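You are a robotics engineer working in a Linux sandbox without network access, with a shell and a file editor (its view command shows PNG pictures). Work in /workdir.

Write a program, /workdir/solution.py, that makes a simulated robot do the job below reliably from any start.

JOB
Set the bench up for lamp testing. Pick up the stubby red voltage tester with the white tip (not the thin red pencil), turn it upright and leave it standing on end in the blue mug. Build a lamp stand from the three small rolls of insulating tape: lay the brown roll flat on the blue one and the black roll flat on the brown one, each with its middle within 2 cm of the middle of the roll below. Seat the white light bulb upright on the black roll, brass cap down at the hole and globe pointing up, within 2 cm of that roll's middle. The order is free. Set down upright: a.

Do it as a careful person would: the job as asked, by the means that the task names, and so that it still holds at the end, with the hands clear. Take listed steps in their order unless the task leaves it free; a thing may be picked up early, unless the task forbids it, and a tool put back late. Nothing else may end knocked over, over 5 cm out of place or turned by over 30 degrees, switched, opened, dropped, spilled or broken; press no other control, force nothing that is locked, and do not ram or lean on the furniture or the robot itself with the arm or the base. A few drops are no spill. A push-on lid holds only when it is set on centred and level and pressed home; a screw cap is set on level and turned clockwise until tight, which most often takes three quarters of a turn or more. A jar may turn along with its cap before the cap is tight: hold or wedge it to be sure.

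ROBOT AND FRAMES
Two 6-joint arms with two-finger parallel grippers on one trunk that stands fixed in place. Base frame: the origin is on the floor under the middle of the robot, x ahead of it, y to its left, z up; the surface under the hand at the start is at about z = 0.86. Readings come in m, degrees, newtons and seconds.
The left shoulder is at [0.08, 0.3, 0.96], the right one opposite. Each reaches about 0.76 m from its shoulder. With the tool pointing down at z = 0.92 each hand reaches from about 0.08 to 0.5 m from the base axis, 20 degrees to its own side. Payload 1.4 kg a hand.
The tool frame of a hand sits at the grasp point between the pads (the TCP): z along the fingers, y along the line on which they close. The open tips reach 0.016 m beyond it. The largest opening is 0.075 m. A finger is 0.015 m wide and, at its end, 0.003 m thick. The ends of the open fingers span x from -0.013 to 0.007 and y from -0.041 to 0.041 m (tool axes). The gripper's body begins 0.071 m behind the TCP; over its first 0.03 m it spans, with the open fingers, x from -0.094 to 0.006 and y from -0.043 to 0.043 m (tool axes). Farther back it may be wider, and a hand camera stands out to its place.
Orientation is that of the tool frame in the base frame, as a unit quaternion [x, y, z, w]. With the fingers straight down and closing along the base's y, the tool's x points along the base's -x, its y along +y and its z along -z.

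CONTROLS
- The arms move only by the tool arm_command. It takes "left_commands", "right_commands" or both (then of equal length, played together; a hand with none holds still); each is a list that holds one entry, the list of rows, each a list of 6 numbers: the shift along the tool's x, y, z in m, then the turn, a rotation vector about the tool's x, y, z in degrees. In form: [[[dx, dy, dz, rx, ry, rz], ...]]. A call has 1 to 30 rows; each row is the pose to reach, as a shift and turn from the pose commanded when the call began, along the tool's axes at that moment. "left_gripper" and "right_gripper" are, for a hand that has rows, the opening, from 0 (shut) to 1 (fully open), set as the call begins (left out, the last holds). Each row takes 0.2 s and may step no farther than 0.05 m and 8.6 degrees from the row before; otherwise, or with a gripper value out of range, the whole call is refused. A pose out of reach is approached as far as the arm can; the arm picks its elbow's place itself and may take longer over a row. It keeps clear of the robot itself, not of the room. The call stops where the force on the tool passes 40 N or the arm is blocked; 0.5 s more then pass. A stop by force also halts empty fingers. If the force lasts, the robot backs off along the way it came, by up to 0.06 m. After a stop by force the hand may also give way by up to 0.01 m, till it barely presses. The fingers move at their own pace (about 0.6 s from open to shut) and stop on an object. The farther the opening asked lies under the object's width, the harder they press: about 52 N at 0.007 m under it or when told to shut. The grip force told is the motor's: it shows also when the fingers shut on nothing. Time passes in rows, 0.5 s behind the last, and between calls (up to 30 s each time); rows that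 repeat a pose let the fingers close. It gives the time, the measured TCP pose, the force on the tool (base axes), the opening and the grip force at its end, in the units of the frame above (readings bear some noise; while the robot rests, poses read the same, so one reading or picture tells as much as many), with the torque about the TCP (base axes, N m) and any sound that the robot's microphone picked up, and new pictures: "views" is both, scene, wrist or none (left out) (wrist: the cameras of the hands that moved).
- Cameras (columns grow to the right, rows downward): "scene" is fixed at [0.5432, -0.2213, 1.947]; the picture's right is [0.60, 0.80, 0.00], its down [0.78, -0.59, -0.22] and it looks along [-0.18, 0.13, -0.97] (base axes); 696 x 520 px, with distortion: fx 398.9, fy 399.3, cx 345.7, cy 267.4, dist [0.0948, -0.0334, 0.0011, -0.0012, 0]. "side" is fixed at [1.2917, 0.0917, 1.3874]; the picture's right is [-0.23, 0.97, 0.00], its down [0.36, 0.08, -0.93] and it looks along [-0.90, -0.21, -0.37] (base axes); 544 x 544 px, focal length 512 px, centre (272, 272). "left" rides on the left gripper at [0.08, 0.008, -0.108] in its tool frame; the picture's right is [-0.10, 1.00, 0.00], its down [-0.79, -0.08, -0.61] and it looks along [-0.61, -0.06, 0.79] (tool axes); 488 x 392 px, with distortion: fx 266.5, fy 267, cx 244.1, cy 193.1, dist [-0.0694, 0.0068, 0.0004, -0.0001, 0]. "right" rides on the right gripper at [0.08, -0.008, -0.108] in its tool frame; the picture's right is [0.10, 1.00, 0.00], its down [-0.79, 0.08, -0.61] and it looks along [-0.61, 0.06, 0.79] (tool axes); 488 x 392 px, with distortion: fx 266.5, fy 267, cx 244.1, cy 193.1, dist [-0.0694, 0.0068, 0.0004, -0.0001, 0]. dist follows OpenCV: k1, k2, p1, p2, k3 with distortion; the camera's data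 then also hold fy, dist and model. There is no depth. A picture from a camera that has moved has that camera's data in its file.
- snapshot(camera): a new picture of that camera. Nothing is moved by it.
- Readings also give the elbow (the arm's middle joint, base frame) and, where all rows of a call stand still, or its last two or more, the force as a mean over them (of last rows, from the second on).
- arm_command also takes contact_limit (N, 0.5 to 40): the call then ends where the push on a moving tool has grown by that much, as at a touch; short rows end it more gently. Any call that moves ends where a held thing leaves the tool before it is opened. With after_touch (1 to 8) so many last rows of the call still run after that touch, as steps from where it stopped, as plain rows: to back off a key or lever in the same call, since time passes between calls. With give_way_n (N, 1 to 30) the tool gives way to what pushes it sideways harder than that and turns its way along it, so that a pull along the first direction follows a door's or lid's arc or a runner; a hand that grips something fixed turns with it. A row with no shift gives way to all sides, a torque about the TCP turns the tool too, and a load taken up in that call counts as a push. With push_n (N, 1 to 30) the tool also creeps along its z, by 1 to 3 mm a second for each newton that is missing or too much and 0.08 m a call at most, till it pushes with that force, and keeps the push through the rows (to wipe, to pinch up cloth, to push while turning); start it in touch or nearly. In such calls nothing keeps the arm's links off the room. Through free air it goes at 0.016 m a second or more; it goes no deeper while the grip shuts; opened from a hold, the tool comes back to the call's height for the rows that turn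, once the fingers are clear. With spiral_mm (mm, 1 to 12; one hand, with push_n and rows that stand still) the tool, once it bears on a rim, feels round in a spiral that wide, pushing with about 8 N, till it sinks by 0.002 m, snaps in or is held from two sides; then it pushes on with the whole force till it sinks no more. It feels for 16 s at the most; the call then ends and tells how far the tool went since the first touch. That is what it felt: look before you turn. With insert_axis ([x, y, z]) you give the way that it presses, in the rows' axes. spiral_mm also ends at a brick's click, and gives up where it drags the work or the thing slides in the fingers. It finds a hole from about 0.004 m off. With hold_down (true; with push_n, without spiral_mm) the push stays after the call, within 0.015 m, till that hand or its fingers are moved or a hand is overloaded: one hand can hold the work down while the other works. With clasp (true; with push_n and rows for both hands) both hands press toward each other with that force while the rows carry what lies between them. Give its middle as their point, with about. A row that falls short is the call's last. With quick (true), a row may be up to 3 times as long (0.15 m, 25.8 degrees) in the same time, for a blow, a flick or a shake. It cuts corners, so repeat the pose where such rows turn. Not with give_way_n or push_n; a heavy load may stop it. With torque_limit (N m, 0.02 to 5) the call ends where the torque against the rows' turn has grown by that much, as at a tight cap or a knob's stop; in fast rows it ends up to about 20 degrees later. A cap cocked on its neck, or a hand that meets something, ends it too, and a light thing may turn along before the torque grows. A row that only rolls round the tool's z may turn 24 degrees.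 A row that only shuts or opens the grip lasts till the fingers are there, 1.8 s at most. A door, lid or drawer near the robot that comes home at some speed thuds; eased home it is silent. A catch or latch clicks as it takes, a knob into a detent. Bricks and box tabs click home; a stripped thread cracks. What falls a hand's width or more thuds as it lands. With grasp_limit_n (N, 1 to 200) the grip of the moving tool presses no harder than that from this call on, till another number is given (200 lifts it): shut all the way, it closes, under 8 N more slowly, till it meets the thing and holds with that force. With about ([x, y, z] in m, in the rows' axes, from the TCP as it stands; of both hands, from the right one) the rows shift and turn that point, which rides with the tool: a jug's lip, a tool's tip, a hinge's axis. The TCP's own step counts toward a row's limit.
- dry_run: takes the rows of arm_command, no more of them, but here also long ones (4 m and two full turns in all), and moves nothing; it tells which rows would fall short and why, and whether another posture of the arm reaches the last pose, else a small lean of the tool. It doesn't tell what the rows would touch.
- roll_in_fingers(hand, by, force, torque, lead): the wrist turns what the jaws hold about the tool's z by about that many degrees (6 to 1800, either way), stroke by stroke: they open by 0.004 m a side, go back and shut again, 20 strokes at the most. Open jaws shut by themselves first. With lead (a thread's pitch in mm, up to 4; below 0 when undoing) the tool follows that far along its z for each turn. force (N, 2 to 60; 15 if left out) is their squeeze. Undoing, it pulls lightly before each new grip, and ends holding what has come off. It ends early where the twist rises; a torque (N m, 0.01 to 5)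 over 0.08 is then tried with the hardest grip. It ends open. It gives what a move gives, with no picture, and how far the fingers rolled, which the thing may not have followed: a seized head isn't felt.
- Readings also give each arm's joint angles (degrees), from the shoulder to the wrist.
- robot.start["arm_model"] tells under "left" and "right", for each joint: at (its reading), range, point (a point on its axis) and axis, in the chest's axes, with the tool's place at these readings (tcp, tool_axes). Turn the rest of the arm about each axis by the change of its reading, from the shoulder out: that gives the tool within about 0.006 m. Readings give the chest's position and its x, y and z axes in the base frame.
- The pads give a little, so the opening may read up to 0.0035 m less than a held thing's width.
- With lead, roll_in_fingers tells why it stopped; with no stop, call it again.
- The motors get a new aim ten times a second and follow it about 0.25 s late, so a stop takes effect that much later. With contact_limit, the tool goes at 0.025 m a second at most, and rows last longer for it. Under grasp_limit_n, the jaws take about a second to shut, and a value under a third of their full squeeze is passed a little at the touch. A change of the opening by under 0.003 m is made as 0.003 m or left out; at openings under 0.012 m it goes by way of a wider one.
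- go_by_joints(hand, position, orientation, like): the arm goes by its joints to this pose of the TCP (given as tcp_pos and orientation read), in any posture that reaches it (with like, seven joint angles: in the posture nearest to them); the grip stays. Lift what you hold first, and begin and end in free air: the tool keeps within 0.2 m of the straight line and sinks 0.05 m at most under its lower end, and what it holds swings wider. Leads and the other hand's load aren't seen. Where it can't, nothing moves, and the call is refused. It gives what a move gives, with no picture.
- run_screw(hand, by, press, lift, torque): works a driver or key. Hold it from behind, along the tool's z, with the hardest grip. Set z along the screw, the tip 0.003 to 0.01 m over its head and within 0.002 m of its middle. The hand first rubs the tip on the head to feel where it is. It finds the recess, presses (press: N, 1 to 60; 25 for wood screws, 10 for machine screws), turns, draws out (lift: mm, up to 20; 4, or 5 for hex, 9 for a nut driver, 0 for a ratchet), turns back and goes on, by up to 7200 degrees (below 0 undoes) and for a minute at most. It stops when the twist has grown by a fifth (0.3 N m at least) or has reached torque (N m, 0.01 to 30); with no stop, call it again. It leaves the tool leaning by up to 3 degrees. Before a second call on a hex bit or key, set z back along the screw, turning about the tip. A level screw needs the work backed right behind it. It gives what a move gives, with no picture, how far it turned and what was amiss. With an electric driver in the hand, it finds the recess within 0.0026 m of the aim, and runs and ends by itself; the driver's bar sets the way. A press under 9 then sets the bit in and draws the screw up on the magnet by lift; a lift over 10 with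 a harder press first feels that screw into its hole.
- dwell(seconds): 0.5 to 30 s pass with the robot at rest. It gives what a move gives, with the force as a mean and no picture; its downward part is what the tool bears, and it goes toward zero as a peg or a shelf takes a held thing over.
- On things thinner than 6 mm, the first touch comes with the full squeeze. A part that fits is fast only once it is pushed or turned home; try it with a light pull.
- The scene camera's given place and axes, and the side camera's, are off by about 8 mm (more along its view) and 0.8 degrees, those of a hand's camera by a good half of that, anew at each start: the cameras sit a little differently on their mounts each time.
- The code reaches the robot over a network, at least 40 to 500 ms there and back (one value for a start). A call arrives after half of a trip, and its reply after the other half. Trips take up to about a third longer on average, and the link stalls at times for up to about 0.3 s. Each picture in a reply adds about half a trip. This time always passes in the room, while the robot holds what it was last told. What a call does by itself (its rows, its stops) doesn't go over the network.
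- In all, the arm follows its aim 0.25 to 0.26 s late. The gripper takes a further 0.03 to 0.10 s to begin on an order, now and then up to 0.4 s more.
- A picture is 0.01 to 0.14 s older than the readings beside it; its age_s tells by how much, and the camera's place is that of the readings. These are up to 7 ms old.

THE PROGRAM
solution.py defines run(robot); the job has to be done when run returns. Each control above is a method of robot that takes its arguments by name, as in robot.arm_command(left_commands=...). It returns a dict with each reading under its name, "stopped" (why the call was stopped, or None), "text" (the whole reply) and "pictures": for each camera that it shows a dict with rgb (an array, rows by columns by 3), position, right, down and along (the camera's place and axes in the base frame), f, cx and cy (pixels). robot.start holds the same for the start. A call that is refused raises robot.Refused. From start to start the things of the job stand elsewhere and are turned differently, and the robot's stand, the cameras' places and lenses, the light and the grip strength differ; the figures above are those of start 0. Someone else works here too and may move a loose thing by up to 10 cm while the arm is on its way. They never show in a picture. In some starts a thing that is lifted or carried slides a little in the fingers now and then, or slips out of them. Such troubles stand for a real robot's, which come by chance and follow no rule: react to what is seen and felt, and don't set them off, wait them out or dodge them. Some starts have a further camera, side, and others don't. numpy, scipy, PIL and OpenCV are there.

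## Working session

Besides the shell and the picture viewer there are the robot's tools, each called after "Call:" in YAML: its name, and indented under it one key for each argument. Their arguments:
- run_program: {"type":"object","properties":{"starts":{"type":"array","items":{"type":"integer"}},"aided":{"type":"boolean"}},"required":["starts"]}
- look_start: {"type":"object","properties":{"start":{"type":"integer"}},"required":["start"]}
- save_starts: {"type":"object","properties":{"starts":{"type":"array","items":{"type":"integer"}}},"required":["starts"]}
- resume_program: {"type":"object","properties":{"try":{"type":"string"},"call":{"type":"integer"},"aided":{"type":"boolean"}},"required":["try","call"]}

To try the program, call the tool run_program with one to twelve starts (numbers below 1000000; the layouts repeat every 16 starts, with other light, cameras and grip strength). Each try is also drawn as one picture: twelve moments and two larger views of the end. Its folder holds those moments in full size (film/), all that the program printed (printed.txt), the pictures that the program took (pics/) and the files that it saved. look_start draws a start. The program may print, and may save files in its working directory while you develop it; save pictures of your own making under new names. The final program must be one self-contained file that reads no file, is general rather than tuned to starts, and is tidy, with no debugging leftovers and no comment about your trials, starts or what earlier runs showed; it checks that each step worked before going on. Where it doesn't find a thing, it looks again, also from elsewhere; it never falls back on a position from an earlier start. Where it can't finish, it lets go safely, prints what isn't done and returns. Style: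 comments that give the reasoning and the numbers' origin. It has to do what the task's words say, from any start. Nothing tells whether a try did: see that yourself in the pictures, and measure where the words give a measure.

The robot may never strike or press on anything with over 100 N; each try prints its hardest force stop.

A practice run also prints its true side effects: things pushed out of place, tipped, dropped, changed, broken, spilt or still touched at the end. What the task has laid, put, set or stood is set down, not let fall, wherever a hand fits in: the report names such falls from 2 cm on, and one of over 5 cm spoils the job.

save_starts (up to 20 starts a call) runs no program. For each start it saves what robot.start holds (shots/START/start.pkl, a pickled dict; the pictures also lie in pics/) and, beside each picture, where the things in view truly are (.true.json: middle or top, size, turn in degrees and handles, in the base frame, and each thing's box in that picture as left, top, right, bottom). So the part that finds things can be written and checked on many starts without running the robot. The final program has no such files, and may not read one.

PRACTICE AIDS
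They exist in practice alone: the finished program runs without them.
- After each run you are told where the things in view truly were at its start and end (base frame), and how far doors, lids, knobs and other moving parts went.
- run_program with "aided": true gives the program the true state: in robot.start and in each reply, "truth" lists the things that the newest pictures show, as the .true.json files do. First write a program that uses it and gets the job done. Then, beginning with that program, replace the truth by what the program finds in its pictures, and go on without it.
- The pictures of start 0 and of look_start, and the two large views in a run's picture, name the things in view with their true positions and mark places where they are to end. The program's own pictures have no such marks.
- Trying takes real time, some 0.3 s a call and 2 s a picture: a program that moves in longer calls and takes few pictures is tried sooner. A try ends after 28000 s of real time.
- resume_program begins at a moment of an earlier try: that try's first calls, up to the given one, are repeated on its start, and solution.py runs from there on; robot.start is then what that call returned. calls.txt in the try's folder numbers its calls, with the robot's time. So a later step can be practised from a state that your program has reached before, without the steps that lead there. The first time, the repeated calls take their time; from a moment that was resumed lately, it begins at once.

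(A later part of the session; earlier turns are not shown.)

Call:
run_program:
  starts: [2,14,11,4]
  aided: true

```text
start 2: the program ran to its end; ended at 262 s after 138 calls; force stops 0; side effects: none; picture: runs/008_start2/film.png
truly, at the start (base frame, m): voltage pen middle [0.654, 0.32, 0.87], turned 105.0 degrees; mug middle [0.566, 0.107, 0.907], turned 153.0 degrees; roll of insulating tape middle [0.594, -0.223, 0.869], turned -50.0 degrees; roll of insulating tape middle [0.62, -0.027, 0.869], turned -26.0 degrees; roll of insulating tape middle [0.481, -0.144, 0.869], turned -8.0 degrees; lamp marked a middle [0.772, -0.28, 0.906], turned -3.0 degrees; voltage pen power switch middle [0.663, 0.286, 0.884], turned to -7.0 degrees (shut -7.0, open 7.0); right rail screw middle [0.841, 0.27, 0.903], slid to 0.0 (shut 0.0, open 0.016)
truly, at the end (base frame, m): voltage pen middle [0.564, 0.103, 0.942], turned 160.0 degrees; mug middle [0.566, 0.107, 0.907], turned 153.0 degrees; roll of insulating tape middle [0.623, -0.025, 0.888], turned -29.0 degrees; roll of insulating tape middle [0.62, -0.027, 0.869], turned -26.0 degrees; roll of insulating tape middle [0.626, -0.022, 0.907], turned 3.0 degrees; lamp marked a middle [0.621, -0.027, 0.963], turned 28.0 degrees
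truly, parts that move: voltage pen power switch turns from -7 (shut) to 7 (open) degrees: -7 at the start, -7 to -6.6 on the way, -7 at the end; right rail screw slides from 0 (shut) to 16 (open) mm: 0 at the start, 0 to 0 on the way, 0 at the end; right rail bracket turns from 0 (shut) to 90 (open) degrees: -0 at the start, -0 to -0 on the way, -0 at the end; left dowel slides from 0 (shut) to 12 (open) mm: 0 at the start, 0 to 0 on the way, 0 at the end; left rail screw slides from 0 (shut) to 16 (open) mm: 0 at the start, 0 to 0 on the way, 0 at the end; left rail bracket turns from 0 (shut) to 90 (open) degrees: -0 at the start, -0 to -0 on the way, -0 at the end; right dowel slides from 0 (shut) to 12 (open) mm: 0 at the start, 0 to 0 on the way, 0 at the end
While trying to stand the voltage tester in the mug: the tester has moved.
The bench is set up for lamp testing.

start 14: the program ran to its end; ended at 350 s after 188 calls; force stops 0; side effects: used lamp a tipped; picture: runs/008_start14/film.png
truly, at the start (base frame, m): voltage pen middle [0.588, 0.224, 0.87], turned 90.0 degrees; mug middle [0.617, 0.086, 0.907], turned 168.0 degrees; roll of insulating tape middle [0.583, -0.228, 0.869], turned 62.0 degrees; roll of insulating tape middle [0.478, -0.158, 0.869], turned -81.0 degrees; roll of insulating tape middle [0.441, -0.058, 0.869], turned -79.0 degrees; lamp marked a middle [0.707, -0.154, 0.906], turned 170.0 degrees; voltage pen power switch middle [0.588, 0.189, 0.884], turned to -7.0 degrees (shut -7.0, open 7.0); right rail screw middle [0.791, 0.22, 0.903], slid to 0.0 (shut 0.0, open 0.016); carcass rail middle [0.8, 0.3, 0.878], turned -93.0 degrees; left rail screw middle [0.799, 0.38, 0.903], slid to 0.0 (shut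 0.0, open 0.016); right rail bracket middle [0.804, 0.22, 0.903], turned to -0.0 degrees (shut 0.0, open 90.0); left rail bracket middle [0.812, 0.379, 0.903], turned to -0.0 degrees (shut 0.0, open 90.0); front leg plate middle [0.78, -0.52, 0.877], turned -90.0 degrees; left dowel middle [0.794, 0.09, 0.906], slid to 0.0 (shut 0.0, open 0.012)
truly, at the end (base frame, m): voltage pen middle [0.621, 0.075, 0.941], turned -179.0 degrees; mug middle [0.618, 0.085, 0.907], turned 169.0 degrees; roll of insulating tape middle [0.478, -0.156, 0.888], turned 68.0 degrees; roll of insulating tape middle [0.478, -0.158, 0.869], turned -81.0 degrees; roll of insulating tape middle [0.483, -0.16, 0.907], turned -115.0 degrees; lamp marked a middle [0.699, -0.161, 0.887], turned 144.0 degrees
truly, parts that move: voltage pen power switch turns from -7 (shut) to 7 (open) degrees: -7 at the start, -7 to -7 on the way, -7 at the end; right rail screw slides from 0 (shut) to 16 (open) mm: 0 at the start, 0 to 0 on the way, 0 at the end; left rail screw slides from 0 (shut) to 16 (open) mm: 0 at the start, 0 to 0 on the way, 0 at the end; right rail bracket turns from 0 (shut) to 90 (open) degrees: -0 at the start, -0 to -0 on the way, -0 at the end; left rail bracket turns from 0 (shut) to 90 (open) degrees: -0 at the start, -0 to -0 on the way, -0 at the end; left dowel slides from 0 (shut) to 12 (open) mm: 0 at the start, 0 to 0 on the way, 0 at the end; right dowel slides from 0 (shut) to 12 (open) mm: 0 at the start, 0 to 0 on the way, 0 at the end
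While trying to lay the black roll on the brown one: the right arm was stopped: stopped in row 5 (right hand): the held thing left the tool; the commanded pose is now the measured one.
While clearing up: the black roll slipped out of the fingers.
While trying to seat the bulb on the black roll: the black roll is off its place.
While clearing up: the right arm was stopped: stopped in row 15 (right hand): the arm was blocked; the commanded pose is now the measured one.
While clearing up: the right arm was stopped: stopped in row 16 (right hand): the arm was blocked; the commanded pose is now the measured one.
While trying to lay the black roll on the brown one: the right arm was stopped: stopped in row 4 (right hand): the held thing left the tool; the commanded pose is now the measured one.
While clearing up: the black roll slipped out of the fingers.
While trying to seat the bulb on the black roll: there is no way to move the bulb from where it is.
While trying to seat the bulb on the black roll: there is no way to move the bulb from where it is.
While trying to seat the bulb on the black roll: there is no way to move the bulb from where it is.
While trying to seat the bulb on the black roll: there is no way to move the bulb from where it is.
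While trying to seat the bulb on the black roll: there is no way to move the bulb from where it is.
While trying to seat the bulb on the black roll: there is no way to move the bulb from where it is.
While trying to seat the bulb on the black roll: there is no way to move the bulb from where it is.
Not done: seat the bulb on the black roll.

start 11: the program ran to its end; ended at 591 s after 323 calls; force stops 0; side effects: none; picture: runs/008_start11/film.png
truly, at the start (base frame, m): voltage pen middle [0.547, 0.276, 0.87], turned -170.0 degrees; mug middle [0.589, 0.144, 0.907], turned 50.0 degrees; roll of insulating tape middle [0.484, -0.331, 0.869], turned 63.0 degrees; roll of insulating tape middle [0.546, -0.087, 0.869], turned 18.0 degrees; roll of insulating tape middle [0.42, -0.016, 0.869], turned -157.0 degrees; lamp marked a middle [0.699, -0.272, 0.906], turned 180.0 degrees; voltage pen power switch middle [0.582, 0.282, 0.884], turned to -7.0 degrees (shut -7.0, open 7.0); front leg plate middle [0.73, -0.52, 0.877], turned -90.0 degrees; left rail screw middle [0.749, 0.38, 0.903], slid to 0.0 (shut 0.0, open 0.016); drawer front middle [0.75, 0.66, 0.869], turned -86.0 degrees; left rail bracket middle [0.762, 0.379, 0.903], turned to -0.0 degrees (shut 0.0, open 90.0); right dowel middle [0.756, -0.05, 0.906], slid to 0.0 (shut 0.0, open 0.012); carcass rail middle [0.75, 0.3, 0.878], turned -93.0 degrees
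truly, at the end (base frame, m): voltage pen middle [0.577, 0.138, 0.942], turned 83.0 degrees; mug middle [0.589, 0.144, 0.907], turned 50.0 degrees; roll of insulating tape middle [0.546, -0.085, 0.888], turned 90.0 degrees; roll of insulating tape middle [0.546, -0.087, 0.869], turned 18.0 degrees; roll of insulating tape middle [0.547, -0.086, 0.907], turned -177.0 degrees; lamp marked a middle [0.549, -0.208, 0.906], turned 175.0 degrees
truly, parts that move: voltage pen power switch turns from -7 (shut) to 7 (open) degrees: -7 at the start, -7 to -7 on the way, -7 at the end; left rail screw slides from 0 (shut) to 16 (open) mm: 0 at the start, 0 to 0 on the way, 0 at the end; left rail bracket turns from 0 (shut) to 90 (open) degrees: -0 at the start, -0 to -0 on the way, -0 at the end; right dowel slides from 0 (shut) to 12 (open) mm: 0 at the start, 0 to 0 on the way, 0 at the end; right rail screw slides from 0 (shut) to 16 (open) mm: 0 at the start, 0 to 0 on the way, 0 at the end; right rail bracket turns from 0 (shut) to 90 (open) degrees: -0 at the start, -0 to -0 on the way, -0 at the end; left dowel slides from 0 (shut) to 12 (open) mm: 0 at the start, 0 to 0 on the way, 0 at the end
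While trying to stand the voltage tester in the mug: the tester has moved.
While trying to lay the black roll on the brown one: there is no way to move the black roll from where it is.
While trying to lay the black roll on the brown one: there is no way to move the black roll from where it is.
While trying to lay the black roll on the brown one: there is no way to move the black roll from where it is.
Not done: lay the black roll on the brown one; seat the bulb on the black roll.

start 4: the program ran to its end; ended at 252 s after 139 calls; force stops 0; side effects: none; picture: runs/008_start4/film.png
truly, at the start (base frame, m): voltage pen middle [0.4, 0.147, 0.87], turned -58.0 degrees; mug middle [0.589, 0.181, 0.907], turned 14.0 degrees; roll of insulating tape middle [0.386, -0.229, 0.869], turned 91.0 degrees; roll of insulating tape middle [0.512, -0.035, 0.869], turned -11.0 degrees; roll of insulating tape middle [0.392, -0.048, 0.869], turned 4.0 degrees; lamp marked a middle [0.587, -0.172, 0.906], turned 103.0 degrees; voltage pen power switch middle [0.381, 0.177, 0.884], turned to -7.0 degrees (shut -7.0, open 7.0); right rail screw middle [0.741, 0.27, 0.903], slid to 0.0 (shut 0.0, open 0.016); carcass rail middle [0.75, 0.35, 0.878], turned -93.0 degrees; right rail bracket middle [0.754, 0.27, 0.903], turned to -0.0 degrees (shut 0.0, open 90.0); left rail screw middle [0.749, 0.43, 0.903], slid to 0.0 (shut 0.0, open 0.016); left dowel middle [0.744, 0.14, 0.906], slid to 0.0 (shut 0.0, open 0.012); left rail bracket middle [0.762, 0.429, 0.903], turned to -0.0 degrees (shut 0.0, open 90.0); dowelled rail middle [0.75, 0.07, 0.878], turned -85.0 degrees
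truly, at the end (base frame, m): voltage pen middle [0.558, 0.183, 0.94], turned 165.0 degrees; mug middle [0.589, 0.181, 0.907], turned 14.0 degrees; roll of insulating tape middle [0.513, -0.033, 0.888], turned 95.0 degrees; roll of insulating tape middle [0.512, -0.035, 0.869], turned -11.0 degrees; roll of insulating tape middle [0.514, -0.033, 0.907], turned -6.0 degrees; lamp marked a middle [0.515, -0.033, 0.963], turned 112.0 degrees
truly, parts that move: voltage pen power switch turns from -7 (shut) to 7 (open) degrees: -7 at the start, -7 to -7 on the way, -7 at the end; right rail screw slides from 0 (shut) to 16 (open) mm: 0 at the start, 0 to 0 on the way, 0 at the end; right rail bracket turns from 0 (shut) to 90 (open) degrees: -0 at the start, -0 to -0 on the way, -0 at the end; left rail screw slides from 0 (shut) to 16 (open) mm: 0 at the start, 0 to 0 on the way, 0 at the end; left dowel slides from 0 (shut) to 12 (open) mm: 0 at the start, 0 to 0 on the way, 0 at the end; left rail bracket turns from 0 (shut) to 90 (open) degrees: -0 at the start, -0 to -0 on the way, -0 at the end; right dowel slides from 0 (shut) to 12 (open) mm: 0 at the start, 0 to 0 on the way, 0 at the end
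While trying to lay the black roll on the brown one: the fingers shut to 0 mm, which is not the black roll.
The bench is set up for lamp testing.
```

```bash
cd /workdir/runs/008_start14 && ls && grep -v "settle\|travel" log.txt | cut -c1-220
```

```text
calls.txt
dbg0.jpg
dbg1.jpg
dbg2.jpg
film
film.png
log.txt
pics
printed.txt
shots.pkl
solution.py
[0 0]       TRUTH voltage [0.588, 0.224, 0.87] yaw 90.0 tilt 0 [0.86, 0.88]
[0 0]       TRUTH mug [0.617, 0.086, 0.907] yaw 168.0 tilt 0 [0.86, 0.955]
[0 0]       TRUTH roll of [0.583, -0.228, 0.869] yaw 62.0 tilt 0 [0.86, 0.879]
[0 0]       TRUTH roll of [0.478, -0.158, 0.869] yaw -81.0 tilt 0 [0.86, 0.879]
[0 0]       TRUTH roll of [0.441, -0.058, 0.869] yaw -79.0 tilt 0 [0.86, 0.879]
[0 0]       TRUTH lamp ma [0.707, -0.154, 0.906] yaw 170.0 tilt 0 [0.86, 0.953]
[4 11] mounts (array([-7.3,  2.3,  1.3]), 0.72) (array([-4.2,  0.4,  5.9]), 0.67)
[5 11] survey None ['blu', 'bro', 'bla', 'mug', 'bul', 'tes']  WIDE-blu:0.96 WIDE-bro:0.99 WIDE-bla:0.86 WIDE-mug:0.80 WIDE-bul:0.91 WIDE-tes:0.75 blu[ 490.6 -151.9  860. ] bro[ 596.5 -222.   860. ] bla[456.6 -50.9 860. 
[5 11] ===== tester 
[5 11] plan tester ('left', 'cost 5.2', array([  17. ,  -31.4, -111.6]), 'stop', None)
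[8 32] survey 0.14 ['blu', 'bro', 'bla', 'mug', 'bul', 'tes']  blu:0.94 bro:0.98 bla:0.86 gla:0.80 whi:0.89 red:0.72
[9 33] look tester moved 0.6 at [608. 159. 870.] rel [ 28.   53.9 171.8] shift [17.9  3.  -7.1] twist [2.5 1.1 0.4] scores  tes:0.83 mug:0.19
[9 33] plan tester ('left', 'cost 3.7', array([  13.4,  -32.7, -113.7]), 'stop', None)
[13 39] look tester moved 0.2 at [609.5 159.2 870. ] rel [ 66.8  24.1 108.7] shift [16.5  2.3 -3.9] twist [2.4 0.7 0.5] scores  tes:0.71 bla:0.00 mug:0.00
[14 40]   grip 0.06588190451025207 -> 66.0 N 0.0 F [-8.2, -1.6, 0.0]
[17 44] look tester moved 0.1 at [609.5 159.1 870. ] rel [78.6 27.8 66.4] shift [16.6  2.8 -4.8] twist [2.1 0.8 0.5] scores  tes:0.64 bla:0.00 mug:0.00
[18 47]       TRUTH voltage [0.598, 0.223, 0.87] yaw 105.0 tilt 0 [0.86, 0.88]
[18 47]   grip 0.0 -> 23.1 N 40.7 F [0.3, 0.6, 0.1]
[19 49]       TRUTH voltage [0.596, 0.222, 0.892] yaw 105.0 tilt 1 [0.881, 0.902]
[20 49] hold tester True pad in thing [  2.5   0.1 106.5] lean 54.5 side -0.0 w 23.1
[21 49] survey 0.14 ['blu', 'bro', 'bla', 'mug', 'bul']  blu:0.95 bro:0.98 bla:0.85 gla:0.81 whi:0.89
[22 55]       TRUTH voltage [0.518, 0.227, 1.023] yaw -9.0 tilt 81 [0.947, 1.098]
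[23 56] hold tester True pad in thing [  1.3   0.1 107.6] lean 51.7 side 0.3 w 23.1
[23 56] look mug moved 0.4 at [648.   87.4 860. ] rel [  39.4 -125.8  243.3] shift [10.9  5.5 -1.1] twist [3.1 2.5 0. ] scores  mug:0.86 bla:0.00
[24 59]       TRUTH voltage [0.626, 0.088, 1.049] yaw 158.0 tilt 95 [0.973, 1.125]
[26 61] hold tester False pad in thing [  1.3   0.1 107.6] lean 51.7 side 0.3 w 23.1
[27 61] survey 0.14 ['blu', 'bro', 'bla', 'mug', 'bul']  blu:0.95 bro:0.98 bla:0.86 gla:0.63 whi:0.90
[29 66]       TRUTH voltage [0.625, 0.088, 0.953] yaw 157.0 tilt 95 [0.877, 1.029]
[30 66] look mug moved 0.2 at [647.8  87.3 860. ] rel [104.4  -2.   89.7] shift [12.1  7.7  0.4] twist [ 3.   1.3 -0.6] scores  mug:0.72 blu:0.00 bro:0.00 bla:0.00 bul:0.69
[31 68]       TRUTH voltage [0.624, 0.087, 0.944] yaw 159.0 tilt 94 [0.869, 1.02]
[32 69]       TRUTH voltage [0.63, 0.084, 0.943] yaw 160.0 tilt 96 [0.867, 1.018]
[35 73]       TRUTH voltage [0.618, 0.087, 0.941] yaw 164.0 tilt 110 [0.867, 1.015]
[35 73]   grip 0.048100000000000004 -> 48.2 N 0.0 F [0.3, 0.3, 1.5]
[36 75]       TRUTH voltage [0.621, 0.075, 0.941] yaw -179.0 tilt 112 [0.867, 1.014]
[39 84] survey None ['blu', 'bro', 'bla', 'mug', 'bul', 'tes']  blu:0.94 bro:0.98 bla:0.86 gla:0.72 whi:0.89 blu[ 490.6 -151.9  860. ] bro[ 596.5 -222.   860. ] bla[456.6 -50.9 860. ] mug[647.8  87.3 860. ] bul[ 721.7 -1
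[39 84] ===== brown roll 
[39 84] plan brown roll ('right', 'cost 0.7', array([30. ,  0.9, -1.5]), 'stop', None)
[41 91] survey 0.14 ['blu', 'bla', 'mug', 'bul']  blu:0.92 bro:0.00 WIDE-bro:0.00 bla:0.86 gla:0.70 whi:0.83
[42 92] look brown roll moved 0.6 at [ 595.9 -222.   860. ] rel [ 24.5  -5.1 146.6] shift [9.6 5.3 0.4] twist [-0.4 -1.4  0.7] scores  bro:0.97 blu:0.59 bla:0.00 bul:0.96
[42 92] plan brown roll ('right', 'cost 0.7', array([25. ,  1. , -2.2]), 'stop', None)
[45 96] look brown roll moved 0.2 at [ 595.8 -222.3  860. ] rel [-10.1  -2.7  58.2] shift [9.4 6.8 0.7] twist [-0.5 -1.1  0.8] scores  bro:0.97 blu:0.69 bla:0.00 bul:0.89
[47 98] look brown roll moved 0.2 at [ 595.6 -222.3  860. ] rel [-9.8 -0.2 56.9] shift [9.4 6.7 0.6] twist [-0.4 -1.   0.9] scores  bro:0.96 blu:0.62 bla:0.00 bul:0.91
[51 104] look brown roll moved 0.3 at [ 595.5 -222.   860. ] rel [ 4.   2.3 17.9] shift [ 9.8  5.6 -0.3] twist [-0.4 -1.   1.1] scores  bro:0.84 blu:0.00 bla:0.00 mug:0.00 bul:0.62
[52 105]       TRUTH roll of [0.583, -0.23, 0.87] yaw 62.0 tilt 0 [0.86, 0.879]
[52 105]   grip 0.0 -> 67.1 N 23.1 F [4.8, 0.5, -0.1]
[53 107]       TRUTH roll of [0.58, -0.23, 0.894] yaw 62.0 tilt 1 [0.884, 0.904]
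[54 107] hold brown roll True pad in thing [-1.1 -0.3 13.1] lean 25.0 side -0.1 w 67.1
[55 107] survey 0.14 ['blu', 'bla', 'mug', 'bul']  blu:0.93 bla:0.85 gla:0.71 whi:0.93
[56 110]       TRUTH roll of [0.497, -0.238, 0.91] yaw 62.0 tilt 0 [0.9, 0.919]
[57 110]       TRUTH roll of [0.496, -0.238, 0.909] yaw 61.0 tilt 0 [0.9, 0.919]
[57 110] hold brown roll True pad in thing [-1.  -0.3 12.9] lean 25.1 side -0.1 w 67.1
[57 110] look blue roll moved 0.3 at [ 490.5 -151.7  860. ] rel [22.9 82.  52.8] shift [9.7 4.9 0.2] twist [-0.4 -1.1  1. ] scores  blu:0.97 bla:0.00 bul:0.90
[58 113]       TRUTH roll of [0.477, -0.157, 0.911] yaw 72.0 tilt 0 [0.901, 0.921]
[60 115] hold brown roll True pad in thing [-1.  -0.3 12.9] lean 25.1 side -0.2 w 67.1
[60 115] look blue roll moved 0.4 at [ 490.9 -151.7  860. ] rel [19.3 -0.7 55.3] shift [11.2  5.4 -0.2] twist [-0.3 -1.   0.8] scores  blu:0.72 bla:0.95 bul:0.58
[61 116]       TRUTH roll of [0.477, -0.158, 0.901] yaw 72.0 tilt 1 [0.891, 0.911]
[62 118]       TRUTH roll of [0.477, -0.158, 0.889] yaw 72.0 tilt 1 [0.879, 0.899]
[62 118]       TRUTH roll of [0.478, -0.158, 0.87] yaw -81.0 tilt 0 [0.86, 0.879]
[63 119]   grip 0.075 -> 75.0 N 0.1 F [0.3, 0.9, 1.1]
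[66 123] inspect brown roll off [ 0.3  0.3 19. ] tilt 0.0 scores  bro:0.85 blu:0.55
[66 123] ===== black roll 
[66 123] plan black roll ('right', 'cost 0.8', array([14.9,  2. , -7.7]), 'stop', None)
[68 126] survey 0.14 ['bul']  bro:0.20 WIDE-bro:0.54 bla:0.00 WIDE-bla:0.12 gla:0.57 WIDE-mug:0.55 whi:0.89
[69 127] look black roll moved 0.7 at [455.9 -51.2 860. ] rel [  5.3   3.5 139.9] shift [13.2  6.  -0.3] twist [-0.6 -1.4  0.7] scores  bla:0.96 bro:0.83
[69 127] plan black roll ('right', 'cost 0.8', array([14.9,  2. , -7.6]), 'stop', None)
[72 131] look black roll moved 0.1 at [456.  -51.2 860. ] rel [-17.5   1.5  56.9] shift [13.7  5.9 -0. ] twist [-0.5 -1.4  0.8] scores  bla:0.95 bro:0.75 mug:0.00 bul:0.35
[74 134] look black roll moved 0.2 at [455.9 -51.  860. ] rel [ 1.2 -0.2 20.5] shift [14.   5.5 -0.1] twist [-0.6 -1.3  0.8] scores  bla:0.89 bro:0.50 mug:0.00 bul:0.00
[75 136]       TRUTH roll of [0.441, -0.058, 0.87] yaw -79.0 tilt 0 [0.86, 0.879]
[75 136]   grip 0.0 -> 66.4 N 23.6 F [-4.4, -1.7, 0.1]
[76 138]       TRUTH roll of [0.439, -0.059, 0.895] yaw -79.0 tilt 1 [0.884, 0.905]
[77 138] hold black roll True pad in thing [-0.5 -0.4 14.9] lean 14.8 side -0.2 w 66.4
[78 138] survey 0.14 ['bro', 'mug', 'bul']  bro:0.78 gla:0.61 whi:0.90
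[79 141] STOPPED stopped in row 5 (right hand): the held thing left the tool; the commanded pose is now the measured one | time: 140.8
left_tcp_pos: [0.1752, 0.5637, 1.0212]
left_orientation: [-0.536, 0.831, 0.057, 0.135]
left_wrist_force: [-0.2, -0.6, -0.3]
left_moment: [0.04, 0.0, 0.04]
left_gripper_width: 0.0482
left_gripper_force: 0.1
left_joint angles: [-68.2, -1.6, 0.0, 96.2, 68.9, 86.4, -1.9]
left_elbow: [0.065, 0.3119, 1.2239]
right_tcp_pos: [0.4452, -0.076, 0.9593]
right_orientation: [-0.313, 0.943, 0.042, 0.
[79 141] TROUBLE the right arm was stopped: stopped in row 5 (right hand): the held thing left the tool; the commanded pose is now the measured one
[80 143] TROUBLE the black roll slipped out of the fingers
[81 145]   grip 0.075 -> 75.0 N 0.1 F [0.1, -1.0, -0.1]
[83 149]   grip 0.075 -> 75.0 N 0.2 F [1.3, 0.1, -0.3]
[88 160] survey None ['bro', 'bla', 'mug', 'bul', 'tes']  blu:0.00 WIDE-blu:0.00 bro:0.81 bla:0.89 gla:0.70 whi:0.89 blu[ 490.9 -151.7  860. ] bro[ 491.2 -151.3  879. ] bla[455.9 -51.  860. ] mug[647.8  87.3 860. ] bul[ 
[88 160] ===== black roll 
[88 160] plan black roll ('right', 'cost 0.8', array([14.9,  2. , -7.6]), 'stop', None)
[91 168] survey 0.14 ['bul']  bro:0.00 WIDE-bro:0.19 bla:0.00 WIDE-bla:0.42 gla:0.58 WIDE-mug:0.56 whi:0.90
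[92 170] look black roll moved 0.6 at [455.3 -51.3 860. ] rel [  4.1   0.8 141.9] shift [13.9  6.1 -0.3] twist [-0.6 -1.5  0.7] scores  bla:0.96 bro:0.83
[92 170] plan black roll ('right', 'cost 0.8', array([14.9,  2. , -7.5]), 'stop', None)
[96 175] look black roll moved 0.3 at [455.2 -51.  860. ] rel [-20.1   0.7  53.7] shift [14.4  5.7 -0.1] twist [-0.5 -1.3  0.7] scores  bla:0.95 bro:0.75 mug:0.00 bul:0.24
[99 179] look black roll moved 0.4 at [455.5 -51.3 860. ] rel [ 0.8 -1.3 21.2] shift [13.8  6.7 -0.1] twist [-0.6 -1.2  0.7] scores  bla:0.88 bro:0.49 mug:0.00 bul:0.00
[100 181]   grip 0.0 -> 66.2 N 22.3 F [0.4, 0.1, 0.9]
[101 182]       TRUTH roll of [0.438, -0.058, 0.895] yaw -81.0 tilt 1 [0.885, 0.905]
[102 183] hold black roll True pad in thing [-0.8 -0.7 15.5] lean 14.7 side -0.1 w 66.2
[103 183] survey 0.14 ['bro', 'mug', 'bul']  bro:0.77 gla:0.61 whi:0.89
[104 188]       TRUTH roll of [0.494, -0.237, 0.927] yaw -111.0 tilt 0 [0.918, 0.937]
[105 188] hold black roll True pad in thing [-0.7 -0.7 15.4] lean 14.8 side -0.1 w 66.2
[105 188] look brown roll moved 0.4 at [ 491.5 -151.4  879. ] rel [12.9 80.5 58.3] shift [10.4  7.2  0.7] twist [-0.4 -1.2  0.8] scores  bro:0.85 bul:0.65
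[106 191]       TRUTH roll of [0.478, -0.159, 0.928] yaw -102.0 tilt 0 [0.918, 0.938]
[108 193] hold black roll True pad in thing [-0.7 -0.7 15.4] lean 14.8 side -0.1 w 66.2
[108 193] look brown roll moved 0.4 at [ 491.3 -151.1  879. ] rel [11.3  2.1 60.2] shift [11.7  5.8  1.1] twist [-0.4 -1.2  0.9] scores  bro:0.53 bul:0.32
[109 194]       TRUTH roll of [0.478, -0.159, 0.917] yaw -102.0 tilt 0 [0.907, 0.926]
[110 195]       TRUTH roll of [0.478, -0.159, 0.908] yaw -102.0 tilt 0 [0.898, 0.917]
[111 197]   grip 0.075 -> 75.0 N 0.1 F [0.3, 0.1, -0.4]
[114 201] inspect black roll off [ 0.3 -1.  19. ] [-0.5 -0.4 19. ] tilt 0.0 scores  bla:0.86 bro:0.36 blu:0.50
[114 201] ===== bulb 
[114 201] plan bulb ('right', 'cost 0.4', array([59.8,  6.2, -3.6]), 'stop', None)
[116 204] survey 0.14 ['bla', 'mug']  bla:0.81 gla:0.68 whi:0.00 WIDE-bul:0.00
[117 205] look bulb moved 0.5 at [ 721.3 -148.3  860. ] rel [ 47.4  -6.7 173.7] shift [10.5  6.5  0. ] twist [-0.8 -1.   1.2] scores  bul:0.95 bla:0.00 mug:0.87
[117 205] plan bulb ('right', 'cost 0.4', array([59.8,  6.4, -3.7]), 'stop', None)
[120 209] look bulb moved 0.2 at [ 721.3 -148.1  860. ] rel [53.6  1.4 97.8] shift [10.1  5.6 -1.3] twist [-0.8 -1.2  1.2] scores  bul:0.73 bla:0.00 mug:0.17
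[123 214] look bulb moved 0.4 at [ 721.2 -147.7  860. ] rel [56.   3.2 39.7] shift [10.5  4.  -1.1] twist [-0.8 -1.3  1.3] scores  bul:0.72 bla:0.00 mug:0.00
[124 216]       TRUTH lamp ma [0.708, -0.156, 0.907] yaw 170.0 tilt 2 [0.859, 0.955]
[124 216]   grip 0.0 -> 56.8 N 14.4 F [1.9, -0.5, 1.2]
[125 218]       TRUTH lamp ma [0.705, -0.156, 0.923] yaw 170.0 tilt 2 [0.875, 0.971]
[126 219] hold bulb True pad in thing [-0.3 -0.4 64.1] lean 61.4 side -1.7 w 56.8
[127 219] survey 0.14 ['bla', 'mug']  bla:0.73 gla:0.72
[128 223]       TRUTH lamp ma [0.494, -0.236, 0.955] yaw 160.0 tilt 1 [0.908, 1.002]
[129 224] hold bulb True pad in thing [-0.4 -0.3 64.1] lean 61.4 side -2.0 w 56.8
[129 224] look black roll moved 0.4 at [ 490.8 -153.4  898. ] rel [63.2 80.9 37.3] shift [10.1  6.3  0.7] twist [-1.  -1.   1.3] scores  bla:0.37 WIDE-bla:0.50
[130 227]       TRUTH lamp ma [0.474, -0.162, 0.982] yaw 170.0 tilt 1 [0.935, 1.029]
[132 229]       TRUTH lamp ma [0.476, -0.161, 0.978] yaw 170.0 tilt 0 [0.931, 1.024]
[133 230] hold bulb True pad in thing [-0.4 -0.4 64.1] lean 61.3 side -1.9 w 56.8
[133 230] look black roll moved None at [ 490.8 -153.4  898. ] rel [82.3  2.9 55.6] shift [10.1  6.3  0.7] twist [-1.  -1.   1.3] scores  bla:0.23
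[134 230] update black roll [ 47.8 -22.6 -11.7]
[134 230] survey 0.14 ['bla', 'mug']  bla:0.00 WIDE-bla:0.75 gla:0.71
[136 235]       TRUTH lamp ma [0.506, -0.266, 0.949] yaw 160.0 tilt 1 [0.902, 0.996]
[137 236] hold bulb True pad in thing [ 0.1 -0.  64.2] lean 60.6 side -2.1 w 56.8
[137 236] look black roll moved 1.0 at [ 539.9 -174.2  894.6] rel [64.5 85.9 66.8] shift [22.4  5.3 17.6] twist [-0.2 -1.9  0.6] scores  bla:0.33 WIDE-bla:0.42 bro:0.22
[137 236] TROUBLE the black roll is off its place
[138 238]       TRUTH lamp ma [0.503, -0.266, 0.966] yaw 160.0 tilt 1 [0.919, 1.013]
[139 242]       TRUTH lamp ma [0.693, -0.158, 0.907] yaw -180.0 tilt 1 [0.86, 0.955]
[140 243]       TRUTH lamp ma [0.697, -0.157, 0.907] yaw -180.0 tilt 1 [0.86, 0.954]
[141 245]       TRUTH lamp ma [0.701, -0.155, 0.907] yaw -180.0 tilt 1 [0.86, 0.954]
[143 248]       TRUTH lamp ma [0.703, -0.153, 0.907] yaw -179.0 tilt 3 [0.86, 0.955]
[145 255]       TRUTH lamp ma [0.708, -0.151, 0.912] yaw -178.0 tilt 3 [0.864, 0.961]
[145 255] STOPPED stopped in row 15 (right hand): the arm was blocked; the commanded pose is now the measured one | time: 255.2
left_tcp_pos: [0.1753, 0.5636, 1.0195]
left_orientation: [-0.539, 0.829, 0.058, 0.137]
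left_wrist_force: [1.1, -0.3, 0.5]
left_moment: [0.03, -0.01, -0.02]
left_gripper_width: 0.075
left_gripper_force: 0.0
left_joint angles: [-68.2, -1.9, 0.0, 96.9, 68.3, 86.5, -1.6]
left_elbow: [0.064, 0.3109, 1.224]
right_tcp_pos: [0.7059, -0.1526, 0.931]
right_orientation: [-0.238, 0.794, 0.118, 0.5
[145 255] TROUBLE the right arm was stopped: stopped in row 15 (right hand): the arm was blocked; the commanded pose is now the measured one
[146 257]       TRUTH lamp ma [0.7, -0.153, 0.911] yaw -178.0 tilt 4 [0.862, 0.961]
[147 258]       TRUTH lamp ma [0.689, -0.159, 0.91] yaw -180.0 tilt 10 [0.857, 0.962]
[149 260]       TRUTH lamp ma [0.696, -0.157, 0.91] yaw -179.0 tilt 10 [0.857, 0.963]
[152 267]       TRUTH lamp ma [0.704, -0.151, 0.915] yaw -180.0 tilt 17 [0.859, 0.971]
[152 267] STOPPED stopped in row 16 (right hand): the arm was blocked; the commanded pose is now the measured one | time: 267.3
left_tcp_pos: [0.1753, 0.5637, 1.0195]
left_orientation: [-0.539, 0.829, 0.059, 0.136]
left_wrist_force: [0.1, 0.5, -0.5]
left_moment: [0.02, 0.01, 0.02]
left_gripper_width: 0.075
left_gripper_force: 0.1
left_joint angles: [-68.2, -1.9, 0.0, 96.9, 68.3, 86.5, -1.6]
left_elbow: [0.064, 0.3109, 1.224]
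right_tcp_pos: [0.7076, -0.151, 0.9324]
right_orientation: [-0.237, 0.792, 0.117, 0.55]
[152 267] TROUBLE the right arm was stopped: stopped in row 16 (right hand): the arm was blocked; the commanded pose is now the measured one
[153 269]       TRUTH lamp ma [0.696, -0.153, 0.915] yaw 180.0 tilt 20 [0.857, 0.972]
[154 270]       TRUTH lamp ma [0.683, -0.16, 0.911] yaw 178.0 tilt 27 [0.852, 0.97]
[157 274]       TRUTH lamp ma [0.691, -0.156, 0.91] yaw 176.0 tilt 34 [0.85, 0.971]
[159 276]       TRUTH lamp ma [0.688, -0.157, 0.91] yaw 175.0 tilt 35 [0.849, 0.971]
[160 278]       TRUTH lamp ma [0.701, -0.164, 0.887] yaw 149.0 tilt 84 [0.849, 0.925]
[160 278]   grip 0.075 -> 74.6 N 0.2 F [0.2, 0.0, 1.0]
[161 280]       TRUTH lamp ma [0.699, -0.161, 0.887] yaw 144.0 tilt 83 [0.847, 0.928]
[164 289] update black roll [-35.1  20.3 -26. ]
[164 289] update bulb [-45.2 -30.7  25.3]
[164 289] survey None ['bla', 'mug', 'bul', 'tes']  blu:0.00 WIDE-blu:0.00 bro:0.00 WIDE-bro:0.22 bla:0.18 WIDE-bla:0.78 gla:0.70 whi:0.56 WIDE-bul:0.90 blu[ 490.9 -151.7  860. ] bro[ 490.4 -152.1  879. ] bla[ 504.9 -153
[164 289] ===== black roll 
[164 289] plan black roll ('right', 'cost 1.2', array([24.8, -3.5,  7.5]), 'stop', None)
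[166 305] update black roll [122.5  62.8   0.5]
[166 305] survey 0.14 ['bla', 'mug', 'bul']  bla:0.00 WIDE-bla:0.60 gla:0.72 whi:0.75
[167 306] look black roll moved 144.5 at [ 495.3 -152.1  898. ] rel [ 1.9  1.1 97.3] shift [14.7  6.7  1. ] twist [-0.5 -1.2  0.9] scores  bla:0.00 WIDE-bla:0.87 bro:0.15 bul:0.83
[167 306] plan black roll ('right', 'cost 1.3', array([25. ,  0.6, -1.4]), 'stop', None)
[172 313] look black roll moved 0.1 at [ 495.2 -152.1  898. ] rel [-11.8  -0.4  54.7] shift [15.1  6.8  0.7] twist [-0.6 -1.2  0.9] scores  bla:0.86 bul:0.64
[174 316] look black roll moved 0.2 at [ 495.2 -151.9  898. ] rel [ 2.7  0.1 18.9] shift [15.3  6.   0.8] twist [-0.7 -1.2  1. ] scores  bla:0.80 bul:0.44
[175 318]   grip 0.0 -> 66.4 N 20.1 F [-0.3, -0.1, 0.5]
[176 320]       TRUTH roll of [0.478, -0.156, 0.888] yaw 68.0 tilt 0 [0.879, 0.898]
[176 320]       TRUTH roll of [0.483, -0.16, 0.907] yaw -115.0 tilt 0 [0.898, 0.917]
[176 320] STOPPED stopped in row 4 (right hand): the held thing left the tool; the commanded pose is now the measured one | time: 320.2
left_tcp_pos: [0.1752, 0.5637, 1.0195]
left_orientation: [-0.539, 0.829, 0.059, 0.136]
left_wrist_force: [-1.0, -1.5, 0.8]
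left_moment: [0.05, 0.01, 0.03]
left_gripper_width: 0.075
left_gripper_force: 0.0
left_joint angles: [-68.2, -1.9, 0.0, 96.9, 68.3, 86.5, -1.6]
left_elbow: [0.064, 0.3109, 1.224]
right_tcp_pos: [0.4775, -0.1582, 0.9446]
right_orientation: [-0.157, 0.972, 0.035, 0.1
[176 320] TROUBLE the right arm was stopped: stopped in row 4 (right hand): the held thing left the tool; the commanded pose is now the measured one
[177 322] TROUBLE the black roll slipped out of the fingers
[178 324]   grip 0.075 -> 75.0 N 0.1 F [-0.1, -0.1, -0.2]
[181 332] survey None ['bla', 'mug', 'bul', 'tes']  blu:0.00 WIDE-blu:0.00 bro:0.15 WIDE-bro:0.37 bla:0.77 gla:0.70 whi:0.90 blu[ 490.9 -151.7  860. ] bro[ 490.4 -152.1  879. ] bla[ 495.2 -151.9  898. ] mug[647.8  87.3 8
[181 332] ===== bulb 
[181 332] plan bulb None
[181 332] TROUBLE there is no way to move the bulb from where it is
[182 332] survey None ['bla', 'mug', 'bul', 'tes']  blu:0.00 WIDE-blu:0.00 bro:0.00 WIDE-bro:0.40 bla:0.77 gla:0.71 whi:0.90 blu[ 490.9 -151.7  860. ] bro[ 490.4 -152.1  879. ] bla[ 495.2 -151.9  898. ] mug[647.8  87.3 8
[182 332] ===== bulb 
[182 332] plan bulb None
[182 332] TROUBLE there is no way to move the bulb from where it is
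[183 332] survey None ['bla', 'mug', 'bul', 'tes']  blu:0.00 WIDE-blu:0.00 bro:0.12 WIDE-bro:0.35 bla:0.77 gla:0.71 whi:0.90 blu[ 490.9 -151.7  860. ] bro[ 490.4 -152.1  879. ] bla[ 495.2 -151.9  898. ] mug[647.8  87.3 8
[183 332] ===== bulb 
[183 332] plan bulb None
[183 332] TROUBLE there is no way to move the bulb from where it is
[184 332] survey None ['bla', 'mug', 'bul', 'tes']  blu:0.00 WIDE-blu:0.00 bro:0.00 WIDE-bro:0.38 bla:0.77 gla:0.71 whi:0.90 blu[ 490.9 -151.7  860. ] bro[ 490.4 -152.1  879. ] bla[ 495.2 -151.9  898. ] mug[647.8  87.3 8
[184 332] ===== bulb 
[184 332] plan bulb None
[184 332] TROUBLE there is no way to move the bulb from where it is
[185 332] survey None ['bla', 'mug', 'bul', 'tes']  blu:0.00 WIDE-blu:0.00 bro:0.00 WIDE-bro:0.41 bla:0.77 gla:0.71 whi:0.90 blu[ 490.9 -151.7  860. ] bro[ 490.4 -152.1  879. ] bla[ 495.2 -151.9  898. ] mug[647.8  87.3 8
[185 332] ===== bulb 
[185 332] plan bulb None
[185 332] TROUBLE there is no way to move the bulb from where it is
[186 332] survey None ['bla', 'mug', 'bul', 'tes']  blu:0.00 WIDE-blu:0.00 bro:0.00 WIDE-bro:0.38 bla:0.77 gla:0.71 whi:0.90 blu[ 490.9 -151.7  860. ] bro[ 490.4 -152.1  879. ] bla[ 495.2 -151.9  898. ] mug[647.8  87.3 8
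[186 332] ===== bulb 
[186 332] plan bulb None
[186 332] TROUBLE there is no way to move the bulb from where it is
[187 332] survey None ['bla', 'mug', 'bul', 'tes']  blu:0.00 WIDE-blu:0.00 bro:0.00 WIDE-bro:0.37 bla:0.78 gla:0.72 whi:0.90 blu[ 490.9 -151.7  860. ] bro[ 490.4 -152.1  879. ] bla[ 495.2 -151.9  898. ] mug[647.8  87.3 8
[187 332] ===== bulb 
[187 332] plan bulb None
[187 332] TROUBLE there is no way to move the bulb from where it is
[188 332] survey None ['bla', 'mug', 'bul', 'tes']  blu:0.00 WIDE-blu:0.00 bro:0.00 WIDE-bro:0.39 bla:0.77 gla:0.71 whi:0.90 blu[ 490.9 -151.7  860. ] bro[ 490.4 -152.1  879. ] bla[ 495.2 -151.9  898. ] mug[647.8  87.3 8
[188 332] real 795 s cpu 63 s
```

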